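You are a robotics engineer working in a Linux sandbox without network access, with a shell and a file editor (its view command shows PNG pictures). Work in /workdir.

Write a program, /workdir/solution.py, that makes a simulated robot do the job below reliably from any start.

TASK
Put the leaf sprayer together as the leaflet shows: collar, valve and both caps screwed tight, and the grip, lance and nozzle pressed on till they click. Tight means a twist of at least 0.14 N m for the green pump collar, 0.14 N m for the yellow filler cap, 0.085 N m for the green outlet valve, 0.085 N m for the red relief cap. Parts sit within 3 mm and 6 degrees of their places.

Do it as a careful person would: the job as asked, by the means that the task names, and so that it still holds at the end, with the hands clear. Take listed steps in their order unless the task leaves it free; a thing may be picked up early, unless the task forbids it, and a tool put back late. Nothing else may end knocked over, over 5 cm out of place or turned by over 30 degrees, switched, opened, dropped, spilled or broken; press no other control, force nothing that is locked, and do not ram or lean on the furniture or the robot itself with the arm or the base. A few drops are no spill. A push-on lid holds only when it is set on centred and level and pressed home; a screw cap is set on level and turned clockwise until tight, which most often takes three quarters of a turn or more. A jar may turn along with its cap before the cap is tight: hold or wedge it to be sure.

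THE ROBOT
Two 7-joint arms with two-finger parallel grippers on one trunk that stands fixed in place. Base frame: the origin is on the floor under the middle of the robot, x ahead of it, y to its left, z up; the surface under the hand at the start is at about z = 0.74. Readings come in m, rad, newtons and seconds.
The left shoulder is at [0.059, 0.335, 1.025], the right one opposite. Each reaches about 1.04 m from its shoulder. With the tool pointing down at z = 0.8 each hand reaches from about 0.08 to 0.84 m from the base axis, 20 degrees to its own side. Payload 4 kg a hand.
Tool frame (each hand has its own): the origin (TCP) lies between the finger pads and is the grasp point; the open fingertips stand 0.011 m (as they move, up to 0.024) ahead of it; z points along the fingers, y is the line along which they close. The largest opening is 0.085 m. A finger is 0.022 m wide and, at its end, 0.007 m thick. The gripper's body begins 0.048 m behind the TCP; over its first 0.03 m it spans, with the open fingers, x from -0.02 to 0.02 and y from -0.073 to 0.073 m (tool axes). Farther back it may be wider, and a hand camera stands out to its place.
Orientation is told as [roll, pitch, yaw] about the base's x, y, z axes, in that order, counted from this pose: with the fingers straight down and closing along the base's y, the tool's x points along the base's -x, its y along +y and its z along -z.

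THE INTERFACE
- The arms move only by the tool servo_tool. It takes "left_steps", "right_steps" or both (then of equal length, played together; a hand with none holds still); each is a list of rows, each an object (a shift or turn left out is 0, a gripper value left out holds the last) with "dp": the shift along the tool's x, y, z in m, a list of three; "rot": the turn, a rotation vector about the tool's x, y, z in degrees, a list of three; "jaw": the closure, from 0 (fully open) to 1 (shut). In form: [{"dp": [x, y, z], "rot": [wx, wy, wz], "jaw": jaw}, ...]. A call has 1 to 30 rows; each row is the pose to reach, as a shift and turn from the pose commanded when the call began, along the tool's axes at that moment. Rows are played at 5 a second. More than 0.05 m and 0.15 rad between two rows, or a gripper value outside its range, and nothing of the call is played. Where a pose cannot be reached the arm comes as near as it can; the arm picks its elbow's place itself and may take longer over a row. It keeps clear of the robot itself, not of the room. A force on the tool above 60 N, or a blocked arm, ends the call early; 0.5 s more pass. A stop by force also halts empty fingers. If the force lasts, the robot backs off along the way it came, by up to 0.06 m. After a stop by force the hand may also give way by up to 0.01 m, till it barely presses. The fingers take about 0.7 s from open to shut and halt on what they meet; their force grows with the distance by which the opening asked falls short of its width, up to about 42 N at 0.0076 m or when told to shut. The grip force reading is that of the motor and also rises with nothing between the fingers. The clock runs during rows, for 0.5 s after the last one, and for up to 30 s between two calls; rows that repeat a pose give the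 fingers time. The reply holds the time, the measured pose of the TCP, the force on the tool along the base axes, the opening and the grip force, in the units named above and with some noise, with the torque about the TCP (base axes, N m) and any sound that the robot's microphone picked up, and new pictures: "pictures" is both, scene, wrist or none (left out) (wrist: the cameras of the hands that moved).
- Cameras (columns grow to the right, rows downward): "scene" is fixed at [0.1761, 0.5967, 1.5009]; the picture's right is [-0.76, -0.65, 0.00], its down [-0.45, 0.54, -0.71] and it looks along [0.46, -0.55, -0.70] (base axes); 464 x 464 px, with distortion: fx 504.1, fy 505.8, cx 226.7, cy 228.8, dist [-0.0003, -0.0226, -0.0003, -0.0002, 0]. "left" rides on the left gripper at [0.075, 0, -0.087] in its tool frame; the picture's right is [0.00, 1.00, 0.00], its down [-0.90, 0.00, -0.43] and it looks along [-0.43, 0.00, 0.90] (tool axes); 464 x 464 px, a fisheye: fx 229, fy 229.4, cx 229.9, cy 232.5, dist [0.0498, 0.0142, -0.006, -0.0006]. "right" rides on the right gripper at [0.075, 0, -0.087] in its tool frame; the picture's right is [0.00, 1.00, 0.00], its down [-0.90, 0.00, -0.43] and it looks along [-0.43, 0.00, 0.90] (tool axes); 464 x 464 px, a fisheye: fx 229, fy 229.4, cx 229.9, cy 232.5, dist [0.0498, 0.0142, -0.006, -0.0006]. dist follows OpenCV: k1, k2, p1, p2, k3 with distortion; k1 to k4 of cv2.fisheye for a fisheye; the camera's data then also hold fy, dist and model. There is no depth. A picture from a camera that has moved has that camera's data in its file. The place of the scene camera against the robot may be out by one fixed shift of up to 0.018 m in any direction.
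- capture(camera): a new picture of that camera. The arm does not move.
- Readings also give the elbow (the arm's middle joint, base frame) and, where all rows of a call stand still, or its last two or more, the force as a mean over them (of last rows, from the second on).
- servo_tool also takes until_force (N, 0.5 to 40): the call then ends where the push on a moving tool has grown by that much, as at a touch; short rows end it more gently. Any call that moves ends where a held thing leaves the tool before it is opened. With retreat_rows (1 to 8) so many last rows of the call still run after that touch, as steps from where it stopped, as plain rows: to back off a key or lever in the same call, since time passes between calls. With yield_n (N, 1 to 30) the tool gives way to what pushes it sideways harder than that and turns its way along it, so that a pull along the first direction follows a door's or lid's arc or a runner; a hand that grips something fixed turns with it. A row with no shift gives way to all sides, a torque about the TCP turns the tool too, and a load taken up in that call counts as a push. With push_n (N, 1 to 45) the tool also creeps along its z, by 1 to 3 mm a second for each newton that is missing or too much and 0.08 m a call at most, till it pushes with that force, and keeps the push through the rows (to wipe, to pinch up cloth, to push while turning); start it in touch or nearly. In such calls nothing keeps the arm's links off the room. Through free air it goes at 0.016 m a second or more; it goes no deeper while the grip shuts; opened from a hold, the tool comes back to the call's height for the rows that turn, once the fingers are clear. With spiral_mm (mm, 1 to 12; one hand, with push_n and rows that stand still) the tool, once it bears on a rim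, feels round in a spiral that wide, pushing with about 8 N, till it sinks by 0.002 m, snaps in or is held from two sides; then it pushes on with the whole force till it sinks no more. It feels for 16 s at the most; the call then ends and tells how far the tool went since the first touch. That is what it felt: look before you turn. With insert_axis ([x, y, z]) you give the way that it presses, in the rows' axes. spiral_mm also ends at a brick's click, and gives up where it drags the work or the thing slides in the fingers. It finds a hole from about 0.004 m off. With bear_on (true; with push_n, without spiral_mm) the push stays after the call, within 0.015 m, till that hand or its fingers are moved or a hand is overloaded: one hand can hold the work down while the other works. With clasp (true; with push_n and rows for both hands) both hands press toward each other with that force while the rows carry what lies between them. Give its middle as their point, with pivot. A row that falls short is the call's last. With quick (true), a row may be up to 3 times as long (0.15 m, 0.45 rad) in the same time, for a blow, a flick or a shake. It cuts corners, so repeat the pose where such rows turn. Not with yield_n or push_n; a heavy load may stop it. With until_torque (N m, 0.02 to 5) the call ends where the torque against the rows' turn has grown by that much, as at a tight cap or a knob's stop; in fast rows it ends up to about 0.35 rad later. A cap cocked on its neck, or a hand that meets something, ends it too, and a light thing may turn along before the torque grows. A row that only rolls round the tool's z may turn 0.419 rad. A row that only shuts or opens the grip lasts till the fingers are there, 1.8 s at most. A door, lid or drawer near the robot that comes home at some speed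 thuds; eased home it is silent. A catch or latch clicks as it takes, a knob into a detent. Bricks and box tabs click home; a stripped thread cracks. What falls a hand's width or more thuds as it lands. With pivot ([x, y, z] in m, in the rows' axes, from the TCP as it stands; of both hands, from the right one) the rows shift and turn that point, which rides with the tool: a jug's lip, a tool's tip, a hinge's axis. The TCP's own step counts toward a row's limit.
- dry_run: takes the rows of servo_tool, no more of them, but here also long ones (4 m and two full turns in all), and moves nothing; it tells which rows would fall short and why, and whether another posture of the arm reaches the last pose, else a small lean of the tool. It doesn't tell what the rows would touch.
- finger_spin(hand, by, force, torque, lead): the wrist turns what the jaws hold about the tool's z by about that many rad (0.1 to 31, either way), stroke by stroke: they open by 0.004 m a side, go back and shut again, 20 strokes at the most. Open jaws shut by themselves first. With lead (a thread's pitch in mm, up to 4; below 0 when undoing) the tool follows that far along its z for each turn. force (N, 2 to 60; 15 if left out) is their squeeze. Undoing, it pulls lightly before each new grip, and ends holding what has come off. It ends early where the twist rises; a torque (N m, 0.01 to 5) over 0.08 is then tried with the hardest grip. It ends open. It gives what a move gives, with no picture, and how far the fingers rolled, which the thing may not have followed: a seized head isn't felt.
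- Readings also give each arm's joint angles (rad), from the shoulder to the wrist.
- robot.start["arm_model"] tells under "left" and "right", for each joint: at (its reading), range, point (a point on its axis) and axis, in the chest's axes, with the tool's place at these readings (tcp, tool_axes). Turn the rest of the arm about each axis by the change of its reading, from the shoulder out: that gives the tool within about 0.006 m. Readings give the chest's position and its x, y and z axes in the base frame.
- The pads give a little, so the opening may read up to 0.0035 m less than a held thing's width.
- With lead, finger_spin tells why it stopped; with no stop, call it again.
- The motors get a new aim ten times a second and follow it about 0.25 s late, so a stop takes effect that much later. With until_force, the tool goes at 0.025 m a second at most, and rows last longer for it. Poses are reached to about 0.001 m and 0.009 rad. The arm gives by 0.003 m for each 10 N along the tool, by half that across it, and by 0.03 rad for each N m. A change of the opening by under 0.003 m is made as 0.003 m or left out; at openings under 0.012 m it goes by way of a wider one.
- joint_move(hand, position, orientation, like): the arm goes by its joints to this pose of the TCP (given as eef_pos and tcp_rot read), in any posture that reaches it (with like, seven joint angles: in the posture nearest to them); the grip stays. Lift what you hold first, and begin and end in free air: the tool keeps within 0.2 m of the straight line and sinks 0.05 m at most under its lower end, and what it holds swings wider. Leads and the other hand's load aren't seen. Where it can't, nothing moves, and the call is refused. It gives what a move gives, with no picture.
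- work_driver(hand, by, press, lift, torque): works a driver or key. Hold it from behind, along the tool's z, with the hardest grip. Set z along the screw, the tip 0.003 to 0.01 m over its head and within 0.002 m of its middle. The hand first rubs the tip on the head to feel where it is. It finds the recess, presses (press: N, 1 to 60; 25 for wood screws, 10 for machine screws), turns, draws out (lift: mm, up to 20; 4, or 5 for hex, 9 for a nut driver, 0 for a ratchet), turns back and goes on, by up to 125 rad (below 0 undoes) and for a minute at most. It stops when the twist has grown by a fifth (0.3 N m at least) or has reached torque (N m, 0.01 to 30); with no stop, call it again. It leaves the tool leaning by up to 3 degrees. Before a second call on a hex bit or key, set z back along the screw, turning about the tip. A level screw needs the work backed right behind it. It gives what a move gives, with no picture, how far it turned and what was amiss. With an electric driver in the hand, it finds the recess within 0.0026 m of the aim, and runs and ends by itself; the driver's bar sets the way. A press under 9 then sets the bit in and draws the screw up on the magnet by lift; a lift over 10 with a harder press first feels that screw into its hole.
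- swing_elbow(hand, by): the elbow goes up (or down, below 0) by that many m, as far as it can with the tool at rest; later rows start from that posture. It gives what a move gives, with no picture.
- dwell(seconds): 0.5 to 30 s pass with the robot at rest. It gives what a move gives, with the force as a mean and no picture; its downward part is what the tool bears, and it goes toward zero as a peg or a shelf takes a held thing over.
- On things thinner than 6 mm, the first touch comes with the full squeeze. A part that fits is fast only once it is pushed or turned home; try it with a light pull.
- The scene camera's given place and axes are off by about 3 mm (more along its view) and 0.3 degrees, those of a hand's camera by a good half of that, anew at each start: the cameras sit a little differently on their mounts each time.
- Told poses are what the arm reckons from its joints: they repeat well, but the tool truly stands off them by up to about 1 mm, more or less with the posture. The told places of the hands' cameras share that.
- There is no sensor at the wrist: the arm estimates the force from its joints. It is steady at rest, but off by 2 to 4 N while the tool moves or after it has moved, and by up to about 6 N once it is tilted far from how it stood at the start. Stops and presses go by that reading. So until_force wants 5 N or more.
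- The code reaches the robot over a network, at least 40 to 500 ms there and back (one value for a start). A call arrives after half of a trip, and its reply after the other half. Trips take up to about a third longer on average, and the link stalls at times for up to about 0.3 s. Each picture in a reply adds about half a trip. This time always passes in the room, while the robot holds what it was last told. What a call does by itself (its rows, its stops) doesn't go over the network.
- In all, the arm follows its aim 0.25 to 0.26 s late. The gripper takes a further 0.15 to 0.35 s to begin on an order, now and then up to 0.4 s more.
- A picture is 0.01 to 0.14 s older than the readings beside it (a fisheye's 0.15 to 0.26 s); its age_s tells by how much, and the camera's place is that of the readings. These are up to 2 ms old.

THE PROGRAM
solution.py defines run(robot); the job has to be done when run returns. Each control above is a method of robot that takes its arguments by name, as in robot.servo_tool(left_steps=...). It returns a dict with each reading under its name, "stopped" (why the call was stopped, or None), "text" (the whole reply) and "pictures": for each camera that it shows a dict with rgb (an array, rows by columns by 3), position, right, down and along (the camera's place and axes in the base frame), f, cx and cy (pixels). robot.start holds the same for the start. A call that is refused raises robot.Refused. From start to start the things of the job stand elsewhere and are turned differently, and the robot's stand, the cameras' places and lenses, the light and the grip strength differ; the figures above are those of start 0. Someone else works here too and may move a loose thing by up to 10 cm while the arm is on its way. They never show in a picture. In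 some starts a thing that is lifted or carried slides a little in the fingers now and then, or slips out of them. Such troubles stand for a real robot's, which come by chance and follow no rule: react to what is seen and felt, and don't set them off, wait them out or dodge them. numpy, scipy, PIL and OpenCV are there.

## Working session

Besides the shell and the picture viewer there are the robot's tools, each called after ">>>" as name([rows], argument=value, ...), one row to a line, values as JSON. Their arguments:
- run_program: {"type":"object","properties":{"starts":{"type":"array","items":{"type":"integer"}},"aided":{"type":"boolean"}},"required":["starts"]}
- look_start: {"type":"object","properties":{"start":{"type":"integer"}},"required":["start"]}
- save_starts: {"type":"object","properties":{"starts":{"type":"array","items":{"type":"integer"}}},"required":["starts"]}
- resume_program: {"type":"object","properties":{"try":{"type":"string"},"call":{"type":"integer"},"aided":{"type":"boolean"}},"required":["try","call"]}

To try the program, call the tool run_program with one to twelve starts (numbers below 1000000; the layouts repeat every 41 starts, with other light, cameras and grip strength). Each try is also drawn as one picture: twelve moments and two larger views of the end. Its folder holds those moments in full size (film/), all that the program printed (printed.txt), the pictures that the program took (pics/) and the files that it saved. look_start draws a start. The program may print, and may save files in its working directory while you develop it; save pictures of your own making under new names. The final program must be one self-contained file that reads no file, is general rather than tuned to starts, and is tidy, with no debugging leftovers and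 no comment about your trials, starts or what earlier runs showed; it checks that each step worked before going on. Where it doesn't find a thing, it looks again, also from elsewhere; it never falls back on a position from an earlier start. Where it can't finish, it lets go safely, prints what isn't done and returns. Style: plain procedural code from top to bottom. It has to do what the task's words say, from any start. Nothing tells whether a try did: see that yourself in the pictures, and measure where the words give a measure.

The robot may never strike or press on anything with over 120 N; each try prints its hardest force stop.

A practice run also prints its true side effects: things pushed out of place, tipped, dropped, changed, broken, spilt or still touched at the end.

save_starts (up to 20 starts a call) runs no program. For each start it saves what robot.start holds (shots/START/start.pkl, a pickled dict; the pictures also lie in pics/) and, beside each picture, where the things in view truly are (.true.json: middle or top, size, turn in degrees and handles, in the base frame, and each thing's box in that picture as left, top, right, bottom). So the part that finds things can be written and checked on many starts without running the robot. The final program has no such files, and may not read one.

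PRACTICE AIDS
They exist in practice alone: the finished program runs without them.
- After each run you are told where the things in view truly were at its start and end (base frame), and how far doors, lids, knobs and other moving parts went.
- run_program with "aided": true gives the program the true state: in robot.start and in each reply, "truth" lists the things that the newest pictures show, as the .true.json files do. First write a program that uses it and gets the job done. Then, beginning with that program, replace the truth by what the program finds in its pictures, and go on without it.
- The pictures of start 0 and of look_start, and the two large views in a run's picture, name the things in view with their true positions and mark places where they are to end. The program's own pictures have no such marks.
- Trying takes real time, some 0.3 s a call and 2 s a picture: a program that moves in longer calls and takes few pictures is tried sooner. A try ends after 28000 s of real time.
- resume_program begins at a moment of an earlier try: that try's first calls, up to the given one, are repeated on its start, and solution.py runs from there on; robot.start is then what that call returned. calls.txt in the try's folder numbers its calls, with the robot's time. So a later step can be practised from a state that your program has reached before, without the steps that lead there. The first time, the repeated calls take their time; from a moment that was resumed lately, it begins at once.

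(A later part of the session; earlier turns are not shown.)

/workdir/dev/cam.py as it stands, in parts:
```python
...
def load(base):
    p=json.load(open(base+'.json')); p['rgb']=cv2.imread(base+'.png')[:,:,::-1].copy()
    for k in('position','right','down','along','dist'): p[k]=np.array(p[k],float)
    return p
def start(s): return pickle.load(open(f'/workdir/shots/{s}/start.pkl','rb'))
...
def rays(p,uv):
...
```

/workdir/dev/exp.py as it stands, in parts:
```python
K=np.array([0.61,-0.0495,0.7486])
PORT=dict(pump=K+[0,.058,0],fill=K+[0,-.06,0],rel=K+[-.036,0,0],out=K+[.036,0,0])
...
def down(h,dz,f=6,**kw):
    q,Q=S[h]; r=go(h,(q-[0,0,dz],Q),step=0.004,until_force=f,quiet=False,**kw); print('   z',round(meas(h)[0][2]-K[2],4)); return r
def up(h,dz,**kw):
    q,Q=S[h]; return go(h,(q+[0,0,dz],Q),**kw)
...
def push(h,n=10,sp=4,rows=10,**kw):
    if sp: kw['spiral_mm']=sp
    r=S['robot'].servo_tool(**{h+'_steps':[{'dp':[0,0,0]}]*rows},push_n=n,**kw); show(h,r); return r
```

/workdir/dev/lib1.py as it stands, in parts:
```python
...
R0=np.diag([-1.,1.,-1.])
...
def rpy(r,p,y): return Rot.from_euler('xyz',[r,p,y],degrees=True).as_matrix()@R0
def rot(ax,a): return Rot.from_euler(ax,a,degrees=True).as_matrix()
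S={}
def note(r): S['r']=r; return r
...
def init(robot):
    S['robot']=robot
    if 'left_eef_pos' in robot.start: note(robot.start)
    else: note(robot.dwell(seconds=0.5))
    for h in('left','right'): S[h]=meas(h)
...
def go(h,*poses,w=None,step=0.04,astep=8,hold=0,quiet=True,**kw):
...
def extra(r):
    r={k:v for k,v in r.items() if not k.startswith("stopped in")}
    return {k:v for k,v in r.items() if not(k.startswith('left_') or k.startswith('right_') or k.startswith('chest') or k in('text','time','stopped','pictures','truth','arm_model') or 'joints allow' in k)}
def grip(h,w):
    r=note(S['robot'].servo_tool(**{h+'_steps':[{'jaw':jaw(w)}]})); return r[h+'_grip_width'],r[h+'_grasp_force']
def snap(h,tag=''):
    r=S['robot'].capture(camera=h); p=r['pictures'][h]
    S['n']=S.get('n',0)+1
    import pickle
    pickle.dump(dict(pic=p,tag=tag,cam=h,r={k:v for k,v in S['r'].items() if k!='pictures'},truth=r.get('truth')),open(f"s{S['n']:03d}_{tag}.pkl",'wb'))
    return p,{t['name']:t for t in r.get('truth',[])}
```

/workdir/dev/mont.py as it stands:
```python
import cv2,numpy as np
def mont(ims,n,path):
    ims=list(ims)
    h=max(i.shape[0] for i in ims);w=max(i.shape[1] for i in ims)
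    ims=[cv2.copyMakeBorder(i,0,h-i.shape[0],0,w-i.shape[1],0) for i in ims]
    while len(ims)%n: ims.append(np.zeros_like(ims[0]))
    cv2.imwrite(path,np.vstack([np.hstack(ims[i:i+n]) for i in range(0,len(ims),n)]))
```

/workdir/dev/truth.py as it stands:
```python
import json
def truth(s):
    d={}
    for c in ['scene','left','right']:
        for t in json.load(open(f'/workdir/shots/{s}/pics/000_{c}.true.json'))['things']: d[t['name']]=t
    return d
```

```bash
cd /workdir; cat runs/014_start6/printed.txt | grep -v "^    \['"
```

```text
(0.0536, 28.3)
      ('collar', ([1.0, 56.0, 127.0], 125.0, 0)) ('r tank', ([1.0, -27.0, 61.0], -90.0, 0))
turn 140 t 190.8 [  1.3  56.7 142.3] yaw 160.1 F [-4.6, 3.1, 14.5] Tz 0.04 w 0.0536  {}
      ('collar', ([1.0, 56.0, 126.0], -14.0, 0)) ('r tank', ([1.0, -27.0, 61.0], -90.0, 0))
turn 140 t 195.2 [  1.5  56.4 140.8] yaw 20.2 F [-2.2, 3.9, 15.1] Tz 0.08 w 0.0536  {}
      ('collar', ([1.0, 56.0, 125.0], -154.0, 0)) ('r tank', ([1.0, -27.0, 61.0], -90.0, 0))
turn -280 t 202.3 [  0.4  56.9 129.2] yaw -59.6 F [-0.3, -0.5, -1.7] Tz 0.08 w 0.0656  {}
(0.054, 28.6)
      ('collar', ([1.0, 56.0, 125.0], -154.0, 0)) ('r tank', ([1.0, -27.0, 61.0], -90.0, 0))
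turn 140 t 208.6 [  1.7  56.  128.2] yaw 160.1 F [-3.2, 0.5, 15.6] Tz 0.01 w 0.054  {}
      ('collar', ([1.0, 56.0, 124.0], 66.0, 0)) ('r tank', ([1.0, -27.0, 61.0], -90.0, 0))
turn 140 t 213.8 [  1.   55.8 127. ] yaw 20.2 F [-3.2, 2.3, 14.2] Tz 0.07 w 0.0536  {}
      ('collar', ([2.0, 56.0, 123.0], -74.0, 0)) ('r tank', ([2.0, -27.0, 61.0], -90.0, 0))
turn -280 t 220.9 [  1.8  56.6 118.3] yaw -59.5 F [-1.7, 0.2, 3.2] Tz 0.12 w 0.066  {}
(0.0532, 28.6)
turn 10 t 224.1 [  1.7  56.1 118.3] yaw -69.4 F [-5.3, 3.8, 18.4] Tz 0.09 w 0.0532  {}
turn 10 t 225.5 [  1.7  55.9 118.1] yaw -79.5 F [-5.2, 3.4, 19.3] Tz 0.08 w 0.0532  {}
turn 10 t 226.9 [  1.9  55.9 118. ] yaw -89.6 F [-6.2, 4.4, 18.9] Tz -0.01 w 0.0532  {}
turn 10 t 228.3 [  1.9  55.9 117.9] yaw -99.4 F [-2.4, 4.2, 19.8] Tz 0.09 w 0.0532  {}
      ('collar', ([2.0, 56.0, 122.0], -114.0, 0)) ('r tank', ([2.0, -27.0, 61.0], -90.0, 0))
turn 10 t 230.0 [  2.   55.8 117.8] yaw -109.3 F [-2.8, 1.8, 19.1] Tz -0.01 w 0.0532  {}
turn 10 t 231.4 [  2.1  55.8 117.8] yaw -119.4 F [-2.9, 2.5, 19.3] Tz 0.01 w 0.0532  {}
turn 10 t 232.8 [  2.2  55.7 117.7] yaw -129.6 F [-2.8, 1.5, 20.6] Tz 0.05 w 0.0532  {}
turn 10 t 234.2 [  2.3  55.8 117.8] yaw -139.3 F [-4.3, 3.0, 18.9] Tz -0.02 w 0.0532  {}
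      ('collar', ([2.0, 56.0, 122.0], -154.0, 0)) ('r tank', ([2.0, -28.0, 61.0], -90.0, 0))
turn 10 t 235.9 [  2.3  55.7 117.7] yaw -149.7 F [-2.2, 3.1, 18.6] Tz 0.04 w 0.0532  {}
turn 10 t 237.3 [  2.4  55.7 117.6] yaw -159.5 F [-4.2, 2.1, 18.5] Tz -0.03 w 0.0532  {}
turn 10 t 238.7 [  2.5  55.6 117.6] yaw -169.8 F [-1.4, 4.5, 19.7] Tz 0.11 w 0.0532  {}
turn 10 t 240.2 [  2.6  55.6 117.5] yaw -179.7 F [-5.6, 3.5, 19.5] Tz 0.09 w 0.0532  {}
      ('collar', ([2.0, 56.0, 122.0], 166.0, 0)) ('r tank', ([2.0, -28.0, 61.0], -90.0, 0))
turn 10 t 241.8 [  2.7  55.5 117.4] yaw 170.4 F [-5.3, 3.1, 21.4] Tz 0.19 w 0.0532  {}
turn 10 t 243.2 [  2.7  55.5 117.4] yaw 160.8 F [-0.1, 2.6, 20.8] Tz 0.32 w 0.0532  {}
turn 10 t 244.6 [  3.1  55.5 117.2] yaw 151.4 F [-3.2, 2.0, 18.6] Tz 0.45 w 0.0532  {}
turn 10 t 246.0 [  4.   54.6 117.3] yaw 141.4 F [-1.3, 1.2, 20.8] Tz 0.52 w 0.0528  {}
      ('collar', ([4.0, 54.0, 121.0], 129.0, 0)) ('r tank', ([-13.0, -27.0, 61.0], -102.0, 0))
turn 10 t 247.7 [  4.   54.6 117.3] yaw 131.4 F [-2.9, -0.5, 18.9] Tz 0.56 w 0.0528  {}
turn 10 t 249.1 [  4.1  54.7 117.3] yaw 121.7 F [0.2, 1.5, 19.0] Tz 0.65 w 0.0528  {}
turn 10 t 250.5 [  4.2  55.3 117.3] yaw 111.6 F [0.2, 1.1, 20.8] Tz 0.62 w 0.0528  {}
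turn 10 t 251.9 [  4.1  54.8 117.3] yaw 101.6 F [-0.8, 0.9, 19.6] Tz 0.5 w 0.0528  {}
      ('collar', ([4.0, 56.0, 121.0], 90.0, 0)) ('r tank', ([-60.0, 2.0, 61.0], -140.0, 0))
turn 10 t 253.6 [  3.5  55.1 117. ] yaw 91.7 F [-0.2, 1.5, 20.6] Tz 0.66 w 0.0528  {}
turn 10 t 255.0 [  4.   55.3 117. ] yaw 81.6 F [-1.9, 0.9, 20.7] Tz 0.68 w 0.0528  {}
turn 10 t 256.4 [  3.4  55.3 117. ] yaw 71.3 F [-3.8, 0.1, 21.5] Tz 0.54 w 0.0528  {}
turn 10 t 257.8 [  3.7  55.3 117. ] yaw 61.5 F [1.0, 2.6, 21.8] Tz 0.67 w 0.0528  {}
      ('collar', ([4.0, 56.0, 121.0], 50.0, 0)) ('r tank', ([-79.0, 56.0, 61.0], -180.0, 0))
turn 10 t 259.5 [  3.4  55.2 117. ] yaw 51.5 F [0.1, 1.0, 20.5] Tz 0.79 w 0.0528  {}
turn 10 t 260.9 [  4.2  55.2 117.2] yaw 41.7 F [0.0, 0.1, 18.0] Tz 0.56 w 0.0528  {}
time: 260.9
left_eef_pos: [0.6142, 0.0057, 0.8658]
left_tcp_rot: [-0.007, 0.0, 0.728]
left_wrist_force: [0.0, 0.1, 18.0]
left_mean force: [-0.4, 0.4, 18.52]
left_ft_torque: [0.03, 0.31, 0.56]
left_grip_width: 0.0528
left_grasp_force: 28.5
left_joint angles: [0.525, 0.946, -0.003, 0.935, 0.002, 1.253, 1.887]
left_elbow: [0.3579, 0.1641, 1.271]
right_eef_pos: [0.4194, -0.4001, 1.0496]
right_tcp_rot: [-0.002, 0.005, -1.573]
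right_wrist_force: [-0.6, -2.0, 0.4]
right_mean force: [-0.52, -1.9, 0.49]
right_ft_torque: [0.27, -0.26, -0.05]
right_grip_width: 0.0853
right_grasp_force: 0.1
right_joint angles: [-0.223, 0.154, -0.026, 1.681, 0.0, 1.311, 1.766]
right_elbow: [0.121, -0.349, 1.4409]
left joints allow a turn about the tool's z of: [1.396, -5.411]
chest position: [-0.0002, -0.0, 1.0249]
chest axes: [[1.0, 0.0, 0.0004], [0.0, 1.0, 0.0], [-0.0004, 0.0, 1.0]]
```

```bash
cd /workdir
grep -n "24[0-6]\." runs/014_start6/calls.txt; python3 -c "
import sys; sys.path.insert(0,'dev')
from cam import *
from truth import *
np.set_printoptions(suppress=True,precision=4,linewidth=150)
s=start(6); print(s.keys()); m=s['arm_model']
for h in ('left','right'):
  print(h,{k:v for k,v in m[h].items() if k!='joints'})
  for j in m[h]['joints']: print(j)
import collections
L=[]
for i in range(41):
  t=truth(i).get('sprayer tank'); s=start(i)
  L.append((i,t and t['centre'][:2],s['chest position']))
print([(a,b) for a,b,c in L]); print(np.ptp([c for a,b,c in L],axis=0))
"
```

```text
94:94 240.2 s servo_tool
95:95 240.3 s capture
96:96 241.8 s servo_tool
97:97 243.2 s servo_tool
98:98 244.6 s servo_tool
99:99 246.0 s servo_tool
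100:100 246.2 s capture
dict_keys(['stopped', 'text', 'time', 'left_eef_pos', 'left_tcp_rot', 'left_wrist_force', 'left_ft_torque', 'left_grip_width', 'left_grasp_force', 'left_joint angles', 'left_elbow', 'right_eef_pos', 'right_tcp_rot', 'right_wrist_force', 'right_ft_torque', 'right_grip_width', 'right_grasp_force', 'right_joint angles', 'right_elbow', 'chest position', 'chest axes', 'pictures', 'arm_model'])
left {'at': [0.01065, 0.10315, -0.30945, 1.48423, 0.03159, 1.55945, 2.82202], 'range': [[-3.05433, 3.05433], [-2.19911, 2.19911], [-3.05433, 3.05433], [0.03491, 2.53073], [-3.05433, 3.05433], [-2.04204, 2.04204], [-3.05433, 3.05433]], 'point': [[0.06, 0.33, -0.1284], [0.0601, 0.3354, 0.0], [0.0818, 0.3415, 0.2093], [0.1015, 0.3352, 0.4187], [0.2974, 0.2638, 0.4165], [0.3979, 0.2305, 0.4153], [0.3978, 0.2304, 0.2478]], 'axis': [[0.0, 0.0, -1.0], [0.0106, 0.9999, 0.0], [0.103, -0.0011, 0.9947], [0.313, 0.9492, -0.0314], [0.9495, -0.3135, -0.0117], [0.3135, 0.9496, 0.0002], [-0.0003, 0.0003, -1.0]], 'slides': [False, False, False, False, False, False, False], 'tcp': [0.3978, 0.2304, 0.1058], 'tool_axes': [[-1.0, -0.0008, 0.0003], [-0.0008, 1.0, 0.0003], [-0.0003, 0.0003, -1.0]]}Traceback (most recent call last):
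  File "<string>", line 9, in <module>
    for j in m[h]['joints']: print(j)
             ~~~~^^^^^^^^^^
KeyError: 'joints'
```

```bash
cd /workdir; python3 -c "
import sys; sys.path.insert(0,'dev')
from cam import *
from truth import *
np.set_printoptions(suppress=True,precision=4,linewidth=150)
s=start(6); print(s['arm_model']['right'], s['arm_model'].keys())
L=[]
for i in range(41):
  t=truth(i).get('sprayer tank'); s=start(i)
  L.append((i,t and t['centre'][:2],s['chest position']))
print([(a,b) for a,b,c in L]); print(np.ptp([c for a,b,c in L],axis=0))
"
```

```text
{'at': [0.24766, 0.38048, -0.45169, 1.29556, 0.16284, 1.50081, 2.45952], 'range': [[-3.05433, 3.05433], [-2.19911, 2.19911], [-3.05433, 3.05433], [0.03491, 2.53073], [-3.05433, 3.05433], [-2.04204, 2.04204], [-3.05433, 3.05433]], 'point': [[0.06, -0.33, -0.1284], [0.0613, -0.3352, 0.0], [0.1386, -0.3222, 0.1953], [0.2104, -0.2982, 0.3917], [0.3679, -0.1621, 0.3783], [0.4498, -0.0953, 0.371], [0.4498, -0.0951, 0.2035]], 'axis': [[0.0, 0.0, 1.0], [-0.2451, 0.9695, 0.0], [-0.36, -0.091, -0.9285], [-0.6135, 0.7729, 0.1621], [-0.7743, -0.6291, 0.0692], [-0.6306, 0.7761, 0.0003], [-0.0003, -0.0007, 1.0]], 'slides': [False, False, False, False, False, False, False], 'tcp': [0.4498, -0.095, 0.0615], 'tool_axes': [[-1.0, -0.0001, -0.0003], [-0.0001, 1.0, 0.0007], [0.0003, 0.0007, -1.0]]} dict_keys(['left', 'right'])
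[(0, [0.66, -0.125]), (1, [0.61, -0.075]), (2, [0.66, 0.025]), (3, [0.66, -0.025]), (4, [0.61, -0.075]), (5, [0.66, -0.075]), (6, [0.61, -0.075]), (7, [0.71, -0.075]), (8, [0.61, -0.075]), (9, [0.61, -0.025]), (10, [0.61, -0.075]), (11, [0.61, 0.025]), (12, [0.66, -0.125]), (13, [0.66, -0.125]), (14, [0.61, -0.125]), (15, [0.61, -0.175]), (16, [0.61, 0.025]), (17, [0.66, -0.075]), (18, [0.61, -0.075]), (19, [0.61, -0.075]), (20, [0.66, 0.025]), (21, [0.66, -0.075]), (22, [0.61, -0.025]), (23, [0.66, -0.025]), (24, [0.66, -0.125]), (25, [0.61, -0.075]), (26, [0.66, -0.125]), (27, [0.66, -0.075]), (28, [0.66, -0.125]), (29, [0.61, 0.025]), (30, [0.61, 0.025]), (31, [0.61, -0.125]), (32, [0.66, -0.125]), (33, [0.66, -0.175]), (34, [0.61, -0.075]), (35, [0.66, -0.125]), (36, [0.66, 0.025]), (37, [0.66, -0.125]), (38, [0.66, -0.025]), (39, [0.66, -0.125]), (40, [0.66, -0.025])]
[0.0005 0.0004 0.0004]
```

```bash
cd /workdir; ls runs/007_start40/*.pkl runs/008_start28/*.pkl | xargs -n1 basename | tr '\n' ' '; python3 -c "
import sys,glob; sys.path.insert(0,'dev')
from prof import *
fs=sorted(glob.glob('runs/011_start6/s0*.pkl'))
ims=[pickle.load(open(f,'rb'))['pic']['rgb'][:,:,::-1] for f in fs]
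ims=[cv2.resize(i[130:430,80:380],None,fx=1.6,fy=1.6,interpolation=cv2.INTER_CUBIC) for i in ims]
mont([ims[i] for i in (0,1,2,3,4,7,8,9)],4,'dev/a.png')
"
```

```text
s001_pump-barrel_side0.pkl s002_pump-barrel_side1.pkl s003_pump-barrel_own.pkl s004_pump-barrel_obl.pkl s005_pump-barrel_bot.pkl s006_pump-plunger_side0.pkl s007_pump-plunger_side1.pkl s008_pump-plunger_own.pkl s009_pump-plunger_obl.pkl s010_pump-plunger_bot.pkl s011_brass-lance_side0.pkl s012_brass-lance_side1.pkl s013_brass-lance_own.pkl s014_brass-lance_obl.pkl s015_brass-lance_bot.pkl s016_green-pump-collar_side0.pkl s017_green-pump-collar_side1.pkl s018_green-pump-collar_own.pkl s019_green-pump-collar_obl.pkl s020_green-pump-collar_bot.pkl s021_black-pump-grip_side0.pkl s022_black-pump-grip_side1.pkl s023_black-pump-grip_own.pkl s024_black-pump-grip_obl.pkl s025_black-pump-grip_bot.pkl s026_relief-poppet_side0.pkl s027_relief-poppet_side1.pkl s028_relief-poppet_own.pkl s029_relief-poppet_obl.pkl s030_relief-poppet_bot.pkl s031_pump-seal_side0.pkl s032_pump-seal_side1.pkl s033_pump-seal_own.pkl s034_pump-seal_obl.pkl s035_pump-seal_bot.pkl s036_filler-strainer_side0.pkl s037_filler-strainer_side1.pkl s038_filler-strainer_own.pkl s039_filler-strainer_obl.pkl s040_filler-strainer_bot.pkl s041_dip-tube_side0.pkl s042_dip-tube_side1.pkl s043_dip-tube_own.pkl s044_dip-tube_obl.pkl s045_dip-tube_bot.pkl s046_yellow-filler-cap_side0.pkl s047_yellow-filler-cap_side1.pkl s048_yellow-filler-cap_own.pkl s049_yellow-filler-cap_obl.pkl s050_yellow-filler-cap_bot.pkl s051_red-relief-cap_side0.pkl s052_red-relief-cap_side1.pkl s053_red-relief-cap_own.pkl s054_red-relief-cap_obl.pkl s055_red-relief-cap_bot.pkl s056_nozzle-filter_side0.pkl s057_nozzle-filter_side1.pkl s058_nozzle-filter_own.pkl s059_nozzle-filter_obl.pkl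 s060_nozzle-filter_bot.pkl s061_orange-nozzle_side0.pkl s062_orange-nozzle_side1.pkl s063_orange-nozzle_own.pkl s064_orange-nozzle_obl.pkl s065_orange-nozzle_bot.pkl s001_filler-strainer_top.pkl s002_filler-strainer_side.pkl s003_dip-tube_top.pkl s004_dip-tube_side.pkl s005_pump-barrel_top.pkl s006_pump-barrel_side.pkl s007_black-pump-grip_top.pkl s008_black-pump-grip_side.pkl s009_port.pkl s010_port.pkl s011_port.pkl s012_port.pkl s013_tank_-45.pkl s014_tank_-90.pkl s015_tank_-135.pkl s016_tank_-179.pkl s017_front.pkl s018_front.pkl s019_over.pkl 
```

View /workdir/dev/a.png

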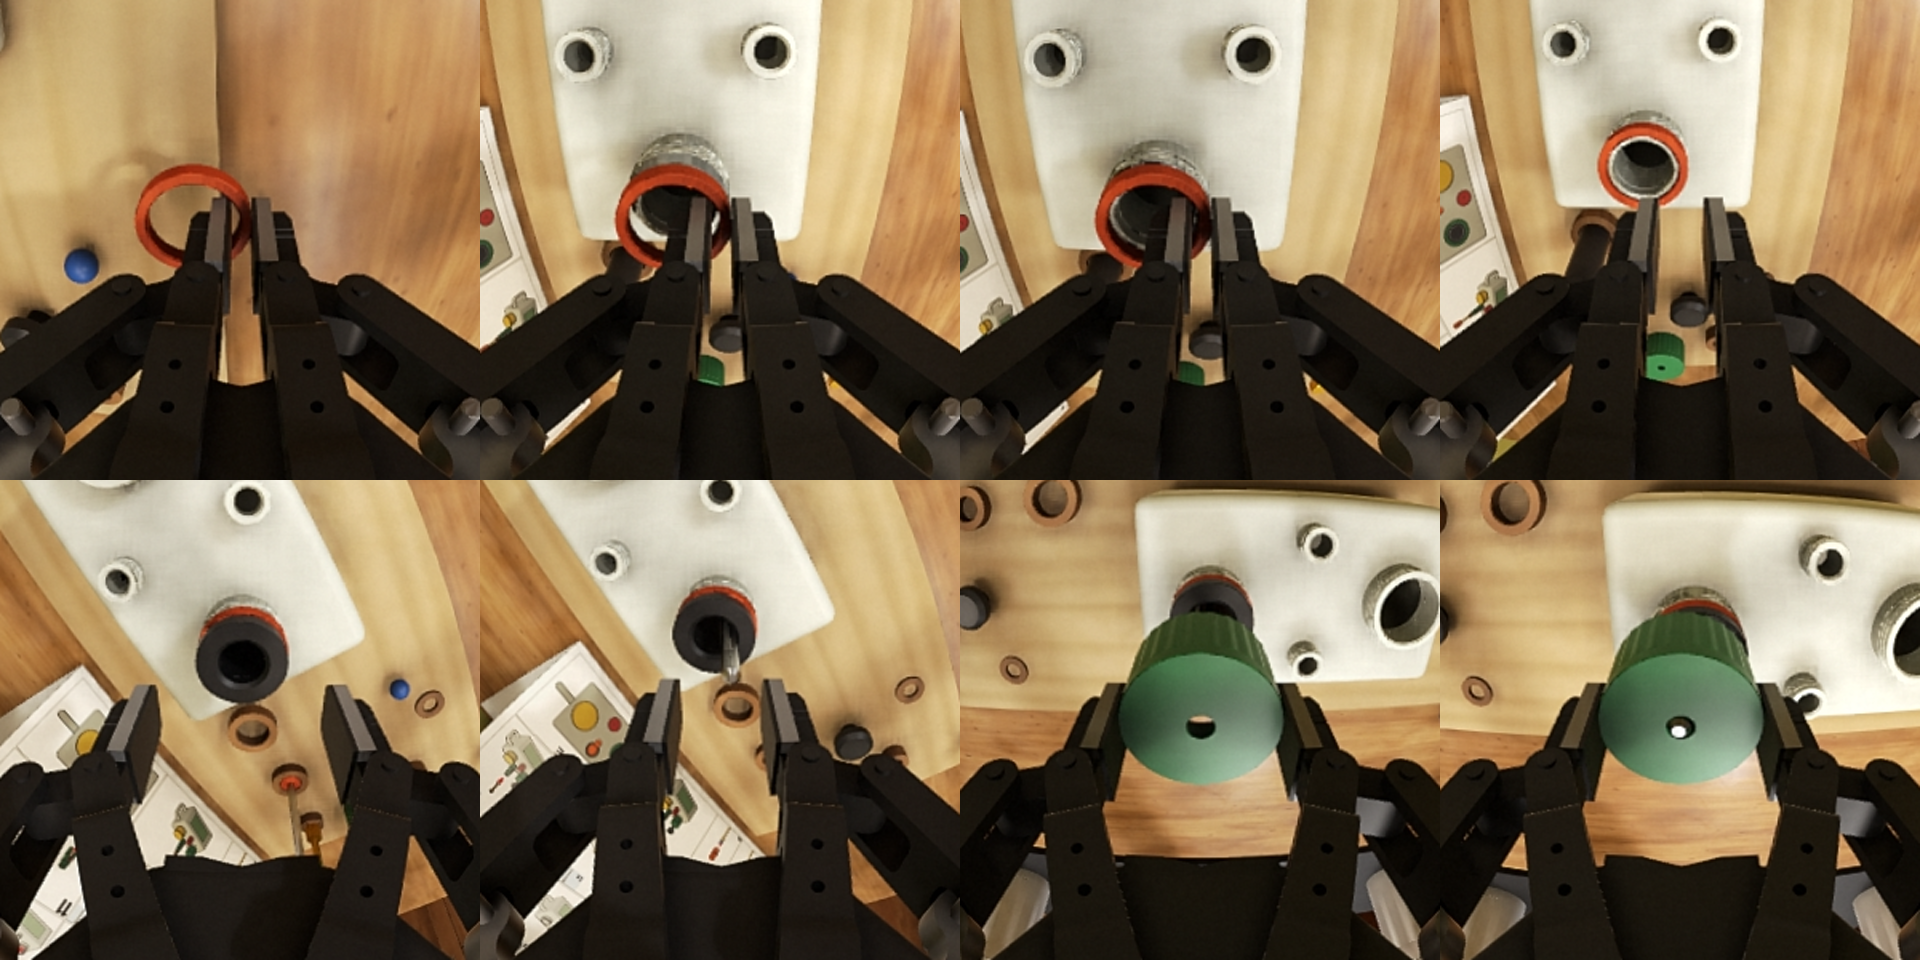

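```bash
cd /workdir; python3 -c "
import sys,glob,pickle
seen=set()
for f in sorted(glob.glob('runs/0*/*.pkl')):
  r=pickle.load(open(f,'rb'))['r']
  for l in r['text'].split('\n'):
    k=l.split(':')[0]
    if (k[:8],l[-30:]) in seen or k.startswith(('left_','right_','chest','time')) or 'joints allow' in k: continue
    seen.add((k[:8],l[-30:])); print(f[5:8],l[:420])
" | head -30; python3 - <<'EOF'
import sys; sys.path.insert(0,'/workdir/dev')
from cam import *
s=start(6); print({k:(v if k!='rgb' else v.shape) for k,v in s['pictures']['left'].items()})
EOF
```

```text
008 right hand out of reach, approached as far as the arm can: row 7 (row 7: joint 4 at its end (1 is at the shoulder); short by 0.027 m and 0.0 rad)
008 right hand out of reach, approached as far as the arm can: row 2 (row 2: joint 4 at its end (1 is at the shoulder); short by 0.037 m and 0.0 rad)
009 stopped in row 11 (left hand): the force on the tool changed by as much as was asked; the commanded pose now lies on the row's line, as far along as the tool got
009 fingers rolled: 6.632
009 strokes: 3
009 stopped: the grip shut on nothing
009 fingers rolled: 0.0
009 strokes: 0
009 stopped: the jaws are shut, and hold nothing
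010 fingers rolled: 3.491
010 strokes: 2
010 fingers rolled: 12.008
010 strokes: 5
011 the left tool went since the first touch: [0.0001, 0.0003, -0.002]
013 fingers rolled: 13.998
013 strokes: 6
013 fingers rolled: 1.169
013 stopped: the twist at the wrist rose to the torque asked for
013 stopped in row 2 (left hand): the held thing left the tool; the commanded pose is now the measured one
{'position': array([0.3229, 0.2309, 1.2168]), 'right': array([-2.2e-03,  1.0e+00,  1.0e-04]), 'down': array([0.9034, 0.0019, 0.4289]), 'along': array([ 0.4289,  0.0011, -0.9034]), 'f': 229.0, 'cx': 229.9, 'cy': 232.5, 'fy': 229.4, 'dist': array([ 0.0498,  0.0142, -0.006 , -0.0006]), 'model': 'fisheye', 'age_s': 0.181, 'rgb': (464, 464, 3)}
```

```bash
mkdir -p /workdir/src; cd /workdir; cat > src/b_geom.py <<'EOF'


# ---------------------------------------------------------------- geometry

def unit(v):
    return v / (np.linalg.norm(v, axis=-1, keepdims=True) + 1e-12)


def pose(p=(0, 0, 0), R=np.eye(3)):
    T = np.eye(4)
    T[:3, :3], T[:3, 3] = R, p
    return T


def turn(axis, degrees):
    """A pose that turns about an axis through the origin."""
    return pose(R=Rotation.from_rotvec(np.multiply(axis, degrees), degrees=True).as_matrix())


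def inverse(T):
    return pose(-T[:3, 3] @ T[:3, :3], T[:3, :3].T)


def carry(T, points):
    return np.asarray(points, float) @ T[:3, :3].T + T[:3, 3]


def shifted(T, by):
    return pose(T[:3, 3] + by, T[:3, :3])


def nudged(T, step):
    """T shifted by step[:3] (mm) and turned about its own origin by step[3:] (degrees)."""
    return pose(T[:3, 3] + step[:3], Rotation.from_rotvec(step[3:6], degrees=True).as_matrix() @ T[:3, :3])


def angle(a, b):
    return np.degrees(np.arccos(np.clip(np.dot(a, b), -1, 1)))


def gap(A, B):
    """Distance (mm) and angle (degrees) between two poses."""
    return np.linalg.norm(A[:3, 3] - B[:3, 3]), angle(1, (np.sum(A[:3, :3] * B[:3, :3]) - 1) / 2)


def heading(v):
    return np.degrees(np.arctan2(v[1], v[0]))


def wrapped(degrees):
    return (degrees + 180) % 360 - 180


def line(A, B, step=40, bend=8):
    """Poses on the straight way from A to B, without A."""
    far, bent = gap(A, B)
    n = int(max(far / step, bent / bend)) + 1
    whole = np.r_[B[:3, 3] - A[:3, 3], Rotation.from_matrix(B[:3, :3] @ A[:3, :3].T).as_rotvec(degrees=True)]
    return [nudged(A, whole * k / n) for k in range(1, n + 1)]


# A solid is a row: its pose (3 x 4), its three half sizes, and 1 for a cylinder or 0 for a box.

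def box(x0, x1, y0, y1, z0, z1, cylinder=0):
    low, high = np.array([x0, y0, z0], float), np.array([x1, y1, z1], float)
    return np.r_[pose((low + high) / 2)[:3].ravel(), abs(high - low) / 2, cylinder]


def cylinder(r, z0, z1, x=0, y=0):
    return box(x - r, x + r, y - r, y + r, z0, z1, 1)


def placed(T, solids):
    solids = np.array(solids, float).reshape(-1, 16)
    frames = T[:3, :3] @ solids[:, :12].reshape(-1, 3, 4)
    frames[:, :, 3] += T[:3, 3]
    return np.c_[frames.reshape(-1, 12), solids[:, 12:]]


def within(solids, points):
    """The points in the frame of each solid."""
    frames = solids[:, :12].reshape(-1, 3, 4)
    return (points - frames[:, None, :, 3]) @ frames[:, :, :3]


def distances(solids, points):
    """Signed distance from each solid to each point."""
    p = abs(within(solids, points))
    curved = solids[:, 15] > 0
    p[curved, :, 0] = np.hypot(p[curved, :, 0], p[curved, :, 1])
    p[curved, :, 1] = 0
    p -= solids[:, None, 12:15]
    return np.linalg.norm(np.maximum(p, 0), axis=2) + np.minimum(p.max(2), 0)


def clearance(solids, points, enough=25):
    """The least distance between the solids and the points, counted up to enough."""
    low, high = points.min(0), points.max(0)
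    near = distances(solids, (low + high)[None] / 2)[:, 0] < np.linalg.norm(high - low) / 2 + enough
    return min(enough, distances(solids[near], points).min()) if near.any() else enough


def hidden(solids, eye, points, grow=0.0):
    """Which of the points lie behind a solid as seen from the eye."""
    o = within(solids, eye[None])
    d = within(solids, points) - o + 1e-9
    half = solids[:, None, 12:15] + grow
    a, b = (-half - o) / d, (half - o) / d
    enter, leave = np.minimum(a, b).max(2), np.maximum(a, b).min(2)
    dd = d[..., 0] ** 2 + d[..., 1] ** 2
    middle = -(o[..., 0] * d[..., 0] + o[..., 1] * d[..., 1]) / dd
    spread = middle ** 2 - (o[..., 0] ** 2 + o[..., 1] ** 2 - half[..., 0] ** 2) / dd
    spread = np.where(solids[:, 15:] > 0, np.sqrt(np.maximum(spread, 0)), np.inf)
    enter, leave = np.maximum(enter, middle - spread), np.minimum(leave, middle + spread)
    return ((enter < leave) & (enter < 1) & (leave > 0)).any(0)


def skin(solids, spacing):
    """Points that cover the surface of the solids."""
    points = []
    for s in solids:
        axes = [np.linspace(-h, h, int(2 * h / spacing) + 2) for h in s[12:15]]
        p = np.stack(np.meshgrid(*axes), -1).reshape(-1, 3)
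        p = p[(abs(p) > s[12:15] - 1e-6).any(1)]
        if s[15]:
            p[:, :2] = unit(p[:, :2]) * abs(p[:, :2]).max(1, keepdims=True)
        points.append(carry(s[:12].reshape(3, 4), p))
    return np.vstack(points)


# ---------------------------------------------------------------- the hand and the arm

def tip(width):
    """How far the fingertips stand ahead of the TCP at this opening."""
    return np.sqrt(57.5 ** 2 - (width / 2 - 5.5) ** 2) - 33


def link(y0, z0, y1, z1, half_thickness, half_width):
    length = np.hypot(y1 - y0, z1 - z0)
    T = pose((0, y0, z0)) @ turn(X, np.degrees(np.arctan2(y0 - y1, z1 - z0)))
    return placed(T, box(-half_width, half_width, -half_thickness, half_thickness, -3, length + 3))[0]


@functools.lru_cache(None)
def hand_shape(width):
    """The hand at this opening in its tool frame: the solids, and points on their skin."""
    y, z = width / 2, tip(width)
    finger = [box(-11, 11, y, y + 7.5, z - 38, z), box(-8, 8, y + 7, y + 13.5, z - 38, z - 6)]
    links = [link(y + 9, z - 34, y + 25, z - 50, 6, 13), link(y + 25, z - 50, 59 + width / 20, -64 - width / 4, 6, 13),
             link(y + 7, z - 45, 13, -77, 5, 19), link(59 + width / 20, -64 - width / 4, 30, -84, 6, 13)]
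    finger, links = [np.vstack([s, placed(turn(Z, 180), s)]) for s in (finger, links)]
    body = np.array([box(-20, 20, -22, 22, -70, -48), box(-32, 32, -40, 40, -100, -66), cylinder(40, -160, -96),
                     cylinder(46, -330, -160), box(-58, -30, -19, 19, -123, -83), box(35, 84, -46, 46, -166, -128)])
    camera = np.array([box(60, 97, -18, 18, -118, -81)])
    points = np.vstack([skin(finger, 6), skin(links, 9), skin(body, 13), skin(camera, 10)])
    return np.vstack([finger, links, body]), points


def mirrored(hand, T):
    """The right arm is the mirror image of the left one."""
    return T * np.outer([1, -1, 1, 1], [1, -1, 1, 1]) if hand == "right" else T


def posture(hand, T, bend=None):
    """Joint angles, elbow up, that put the tool at T; None out of reach. bend picks the sign of the wrist's bend."""
    T = mirrored(hand, T)
    w = T[:3, 3] - WRIST_TO_TCP * T[:3, 2] - SHOULDER
    far = np.linalg.norm(w)
    if not 290 < far < REACH:
        return None
    q1 = -np.arctan2(w[1], w[0])
    q4 = np.arccos((far ** 2 - UPPER_ARM ** 2 - FOREARM ** 2) / (2 * UPPER_ARM * FOREARM))
    q2 = np.arccos(w[2] / far) - np.arctan2(FOREARM * np.sin(q4), UPPER_ARM + FOREARM * np.cos(q4))
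    c, s, cp, sp = np.cos(q1), np.sin(q1), np.cos(q2 + q4), np.sin(q2 + q4)
    M = np.array([[cp * c, -cp * s, -sp], [s, c, 0], [sp * c, -sp * s, cp]]) @ T[:3, :3]
    bend = bend or (1 if M[0, 2] > -0.2 * abs(M[1, 2]) else -1)
    q5, q7 = np.arctan2(bend * M[1, 2], bend * M[0, 2]), np.arctan2(-bend * M[2, 1], bend * M[2, 0])
    q = np.array([q1, q2, 0, q4, q5, bend * np.arccos(np.clip(M[2, 2], -1, 1)), q7])
    return q if (abs(q) < JOINT_LIMITS).all() else None


def tool_pose(hand, q):
    q = np.degrees(q)
    T = pose(SHOULDER) @ turn(Z, -q[0]) @ turn(Y, q[1]) @ pose(UPPER_ARM * Z) @ turn(Y, q[3]) @ pose(FOREARM * Z)
    return mirrored(hand, T @ turn(Z, q[4]) @ turn(Y, q[5]) @ turn(Z, q[6] + 180) @ pose(WRIST_TO_TCP * Z))
EOF
cat > src/a_const.py <<'EOF'
"""Puts the leaf sprayer together as its leaflet shows. Lengths are in mm and angles in degrees, joint angles in rad."""
import functools

import cv2
import numpy as np
from scipy import ndimage
from scipy.spatial.transform import Rotation

X, Y, Z = np.eye(3)
DOWNWARD = np.diag([-1.0, 1.0, -1.0, 1.0])

SHOULDER = np.array([60.0, 330.0, 1025.0])
UPPER_ARM, FOREARM, WRIST_TO_TCP, REACH = 420.8, 314.3, 309.5, 722
JOINT_LIMITS = np.array([2.0, 2.1, 2.9, 2.45, 2.6, 1.95, 2.93])
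FULL_OPENING = 85.2
EOF
cat > dev/t1.py <<'EOF'
exec(open('/workdir/src/a_const.py').read()); exec(open('/workdir/src/b_geom.py').read())
import sys,glob,pickle,time; sys.path.insert(0,'/workdir/dev')
import cam; from mont import mont
np.set_printoptions(suppress=True,precision=2,linewidth=150)
def meas(h,r): return pose(np.array(r[h+'_eef_pos'])*1000,Rotation.from_euler('xyz',r[h+'_tcp_rot']).as_matrix())@DOWNWARD
for f in sorted(glob.glob('/workdir/runs/00[78]*/*.pkl'))[::12]:
    r=pickle.load(open(f,'rb'))['r']
    for h in('left','right'):
        T=meas(h,r); q=posture(h,T); print(h,np.array(r[h+'_joint angles']),q,q is not None and np.round(gap(T,tool_pose(h,q)),2))
ims=[]
for n in ('s016','s017','s018','s026','s027','s028','s008','s019'):
    d=pickle.load(open(glob.glob(f'/workdir/runs/007_start40/{n}*')[0],'rb')); p=d['pic']
    T=meas('left',d['r']); w=round(d['r']['left_grip_width']*1000); S,P=hand_shape(w)
    uv=np.stack(np.meshgrid(np.arange(464),np.arange(464)),-1).reshape(-1,2)
    pts=p['position']*1000+400*cam.rays(p,uv)
    m=hidden(placed(T,S),p['position']*1000,pts).reshape(464,464)
    im=(255*(p['rgb'][:,:,::-1]/255.)**.6).astype(np.uint8); e=m^ndimage.binary_erosion(m); im[e]=(255,255,0); ims.append(im)
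print(len(P))
mont(ims,4,'/workdir/dev/a.png')
EOF
python3 dev/t1.py
```

```text
left [-0.09  1.4  -1.73  0.18  1.7   1.76  3.05] None False
right [-0.14  1.1  -0.47  1.83 -1.54  1.15  2.9 ] [ 0.17  1.02  0.    1.84 -1.73  1.53  2.87] [0. 0.]
left [ 0.17  0.61 -0.78  1.06  0.41  1.61  0.74] [0.55 0.5  0.   1.08 0.   1.56 1.02] [0. 0.]
right [-0.1   1.22 -0.49  1.77 -1.57  1.11  2.97] [ 0.22  1.13  0.    1.79  1.35 -1.52 -0.22] [0. 0.]
left [-0.5   0.82 -0.63  1.85 -1.29  1.23  2.51] [-0.09  0.71  0.    1.87 -1.5   1.62  2.58] [0. 0.]
right [-0.22  0.96 -0.5   1.86 -1.5   1.16  2.76] [ 0.12  0.87  0.    1.88 -1.68  1.53  2.75] [0. 0.]
left [-0.2   1.15 -0.58  1.82 -1.51  1.06  2.9 ] [ 0.18  1.03  0.    1.83 -1.75  1.53  2.87] [0. 0.]
right [ 0.19  1.18  0.07  0.02 -0.07  1.93  2.5 ] None False
left [-0.27  1.   -0.62  1.86 -1.47  1.07  2.76] [ 0.13  0.87  0.    1.88 -1.69  1.53  2.75] [0. 0.]
right [-0.7   1.12 -1.74  1.65  0.51  0.9   0.74] [ 0.03  0.41  0.    1.67 -1.03  1.27  1.99] [0. 0.]
left [-0.2   1.08 -0.64  1.83 -1.52  1.02  2.84] [ 0.21  0.94  0.    1.84 -1.77  1.51  2.8 ] [0. 0.]
right [ 0.03  0.77 -1.28  1.06  0.74  1.75  0.53] [ 0.55  0.5   0.    1.09 -0.    1.55  1.03] [0. 0.]
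left [ 1.2   1.16  0.94  2.25 -0.11 -0.82  2.19] None False
right [-0.14  0.32  0.23  1.91  2.44 -0.42  0.92] [-0.32  0.32  0.    1.91 -0.52  0.37 -2.38] [0. 0.]
2328
```

View /workdir/dev/a.png

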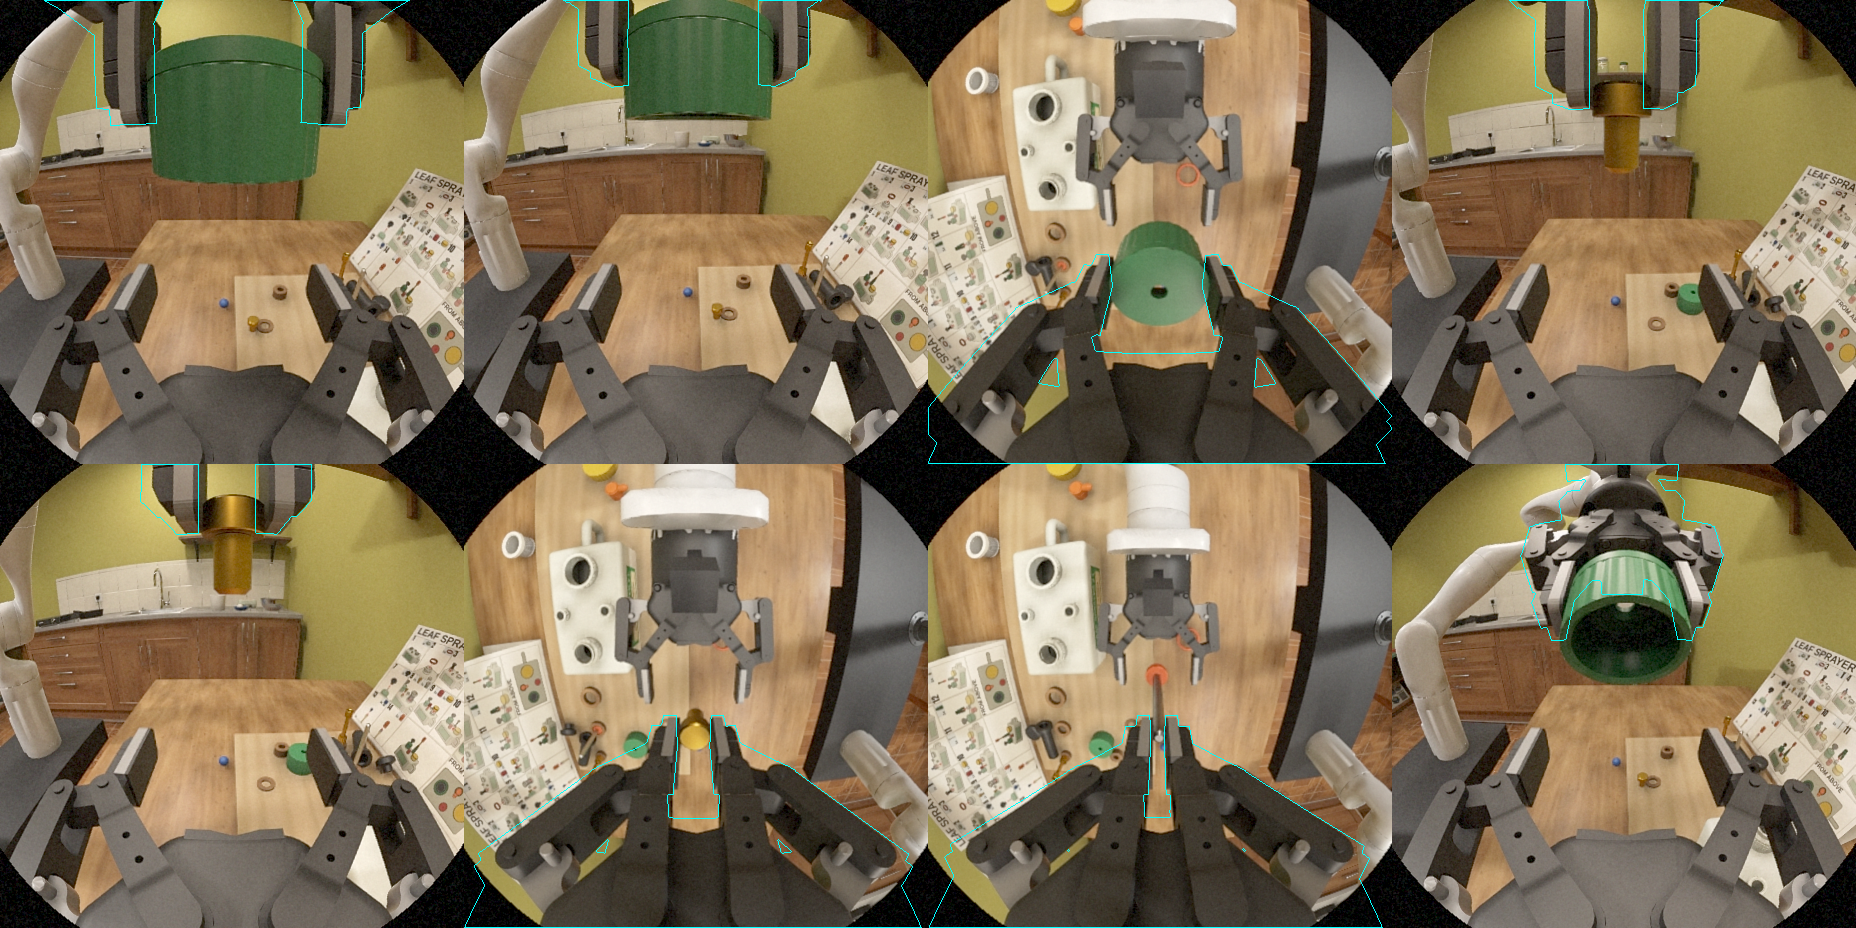

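```bash
cd /workdir; python3 - <<'EOF'
s=open('src/b_geom.py').read()
s=s.replace("""@ pose(UPPER_ARM * Z) @ turn(Y, q[3]) @ pose(FOREARM * Z)
    return mirrored(hand, T @ turn(Z, q[4])""","""@ pose(UPPER_ARM * Z) @ turn(Z, q[2]) @ turn(Y, q[3])
    return mirrored(hand, T @ pose(FOREARM * Z) @ turn(Z, q[4])""")
open('src/b_geom.py','w').write(s)
EOF
cat > dev/e0.py <<'EOF'
def turn_(h,deg,step=15,hold=0,**kw):
    n=int(np.ceil(abs(deg)/step))
    rows=[{'rot':[0,0,deg*k/n]} for k in range(1,n+1)]; rows+=[rows[-1]]*hold
    r=note(S['robot'].servo_tool(**{h+'_steps':rows},**kw)); S[h]=meas(h)
    print('turn',deg,'t',r['time'],((S[h][0]-K)*1000).round(1),'yaw',round(np.degrees(r[h+'_tcp_rot'][2]),1),'F',r[h+'_wrist_force'],'Tz',r[h+'_ft_torque'][2],(r['stopped'] or '')[:90],extra(r)); return r
def brief(h,*names):
    p,T=snap(h,'t'); print('     ',*[(n[-6:],T.get(n) and (np.round((np.array(T[n]['centre'])-K)*1000).tolist(),T[n]['yaw'],T[n]['tilt'])) for n in names]); return T
def jm(h,p,R,bend=None):
    T=pose(np.array(p)*1000,R); q=posture(h,T,bend); q0=np.array(S['r'][h+'_joint angles']); t0=S['r']['time']
    if q is None: print('no posture',p)
    r=note(S['robot'].joint_move(hand=h,position=list(map(float,p)),orientation=Rot.from_matrix(R@R0).as_euler('xyz').tolist(),**({} if q is None else dict(like=q.tolist()))))
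    S[h]=(np.array(p,float),R); m,Q=meas(h)
    print('jm',h,'dt',round(r['time']-t0,1),'dq',(np.array(r[h+'_joint angles'])-q0).round(2),'vs like',None if q is None else abs(np.array(r[h+'_joint angles'])-q).max().round(2),'err',((m-p)*1000).round(1),r['stopped'],extra(r))
def jpick(h,c,top,w,dep,yaw,safe=0.97):
    R=rpy(0,0,yaw); p=np.array([c[0],c[1],top-dep+tip(w)])
    jm(h,[p[0],p[1],safe],R); go(h,(p+[0,0,.03],R),w=min(.085,w+.016)); go(h,(p,R),step=0.015)
    print('grip',grip(h,0)); go(h,([p[0],p[1],safe],R)); return p,R
def port(h,n):
    t=snap(h,'t')[1].get('sprayer tank') or snap('scene','t')[1]['sprayer tank']; a=np.radians(t['yaw']+90); M=rot('z',t['yaw']+90)
    return np.array([*t['centre'][:2],K[2]])+M@(PORT[n]-K+[0,.0255,0])
def put(h,name,n,z0,dz,o,yaw,w,safe=1.0):
    P=port(h,n); R=rpy(0,0,yaw); jm(h,[P[0],P[1],safe],R); go(h,([P[0],P[1],K[2]+z0+o],R)); brief(h,name,'sprayer tank'); down(h,dz); brief(h,name,'sprayer tank')
    if w: grip(h,w); print(extra(S['r'])); brief(h,name,'sprayer tank')
EOF
cat > dev/e1.py <<'EOF'
def run(robot):
    init(robot)
    h='left'; up(h,.006); grip(h,.066); up(h,.08)
    T=brief(h,'green pump collar','sprayer tank','pump plunger'); rod=np.array(T['pump plunger']['centre'])
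    R=rpy(0,0,180); jm(h,[.584,.22,.9],R); T=brief(h,'black pump grip')
    p,R=jpick(h,T['black pump grip']['centre'],0.7776,.04,.018,180,.87); up(h,.11)
    o=p[2]-0.7486; jm(h,[rod[0],rod[1],.98],R); brief(h,'black pump grip','pump plunger')
    go(h,([rod[0],rod[1],K[2]+.170+o],R)); down(h,.03); brief(h,'black pump grip','pump plunger')
    for f in (10,15,20,25,30):
        push(h,f,0); brief(h,'black pump grip','pump plunger')
    up(h,.008); grip(h,.055); up(h,.04);  brief(h,'black pump grip','pump plunger')
    jm(h,[.461,.308,.9],R); T=brief(h,'relief poppet')
    p,R=jpick(h,T['relief poppet']['centre'],0.7766,.019,.011,180,.95)
    put(h,'relief poppet','rel',.116,.024,p[2]-.7486,90,.026); up(h,.08)
    jm(h,[.40,.40,1.08],rpy(0,0,90))
    h='right'; R=rpy(0,0,-90); jm(h,[.711,-.316,.9],R); T=brief(h,'filler strainer')
    p,R=jpick(h,T['filler strainer']['centre'],0.8006,.05,.011,-90,.94)
    put(h,'filler strainer','fill',.118,.05,p[2]-.7486,-90,.06); up(h,.08)
    jm(h,[.631,-.496,.9],R); T=brief(h,'yellow filler cap')
    p,R=jpick(h,T['yellow filler cap']['centre'],0.767,.059,.018,-90,.94)
    put(h,'yellow filler cap','fill',.128,.03,p[2]-.74,-30,.068)
EOF
cat src/a_const.py src/b_geom.py dev/lib1.py dev/exp.py dev/e0.py dev/e1.py > solution.py
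```

```text
(no output)
```

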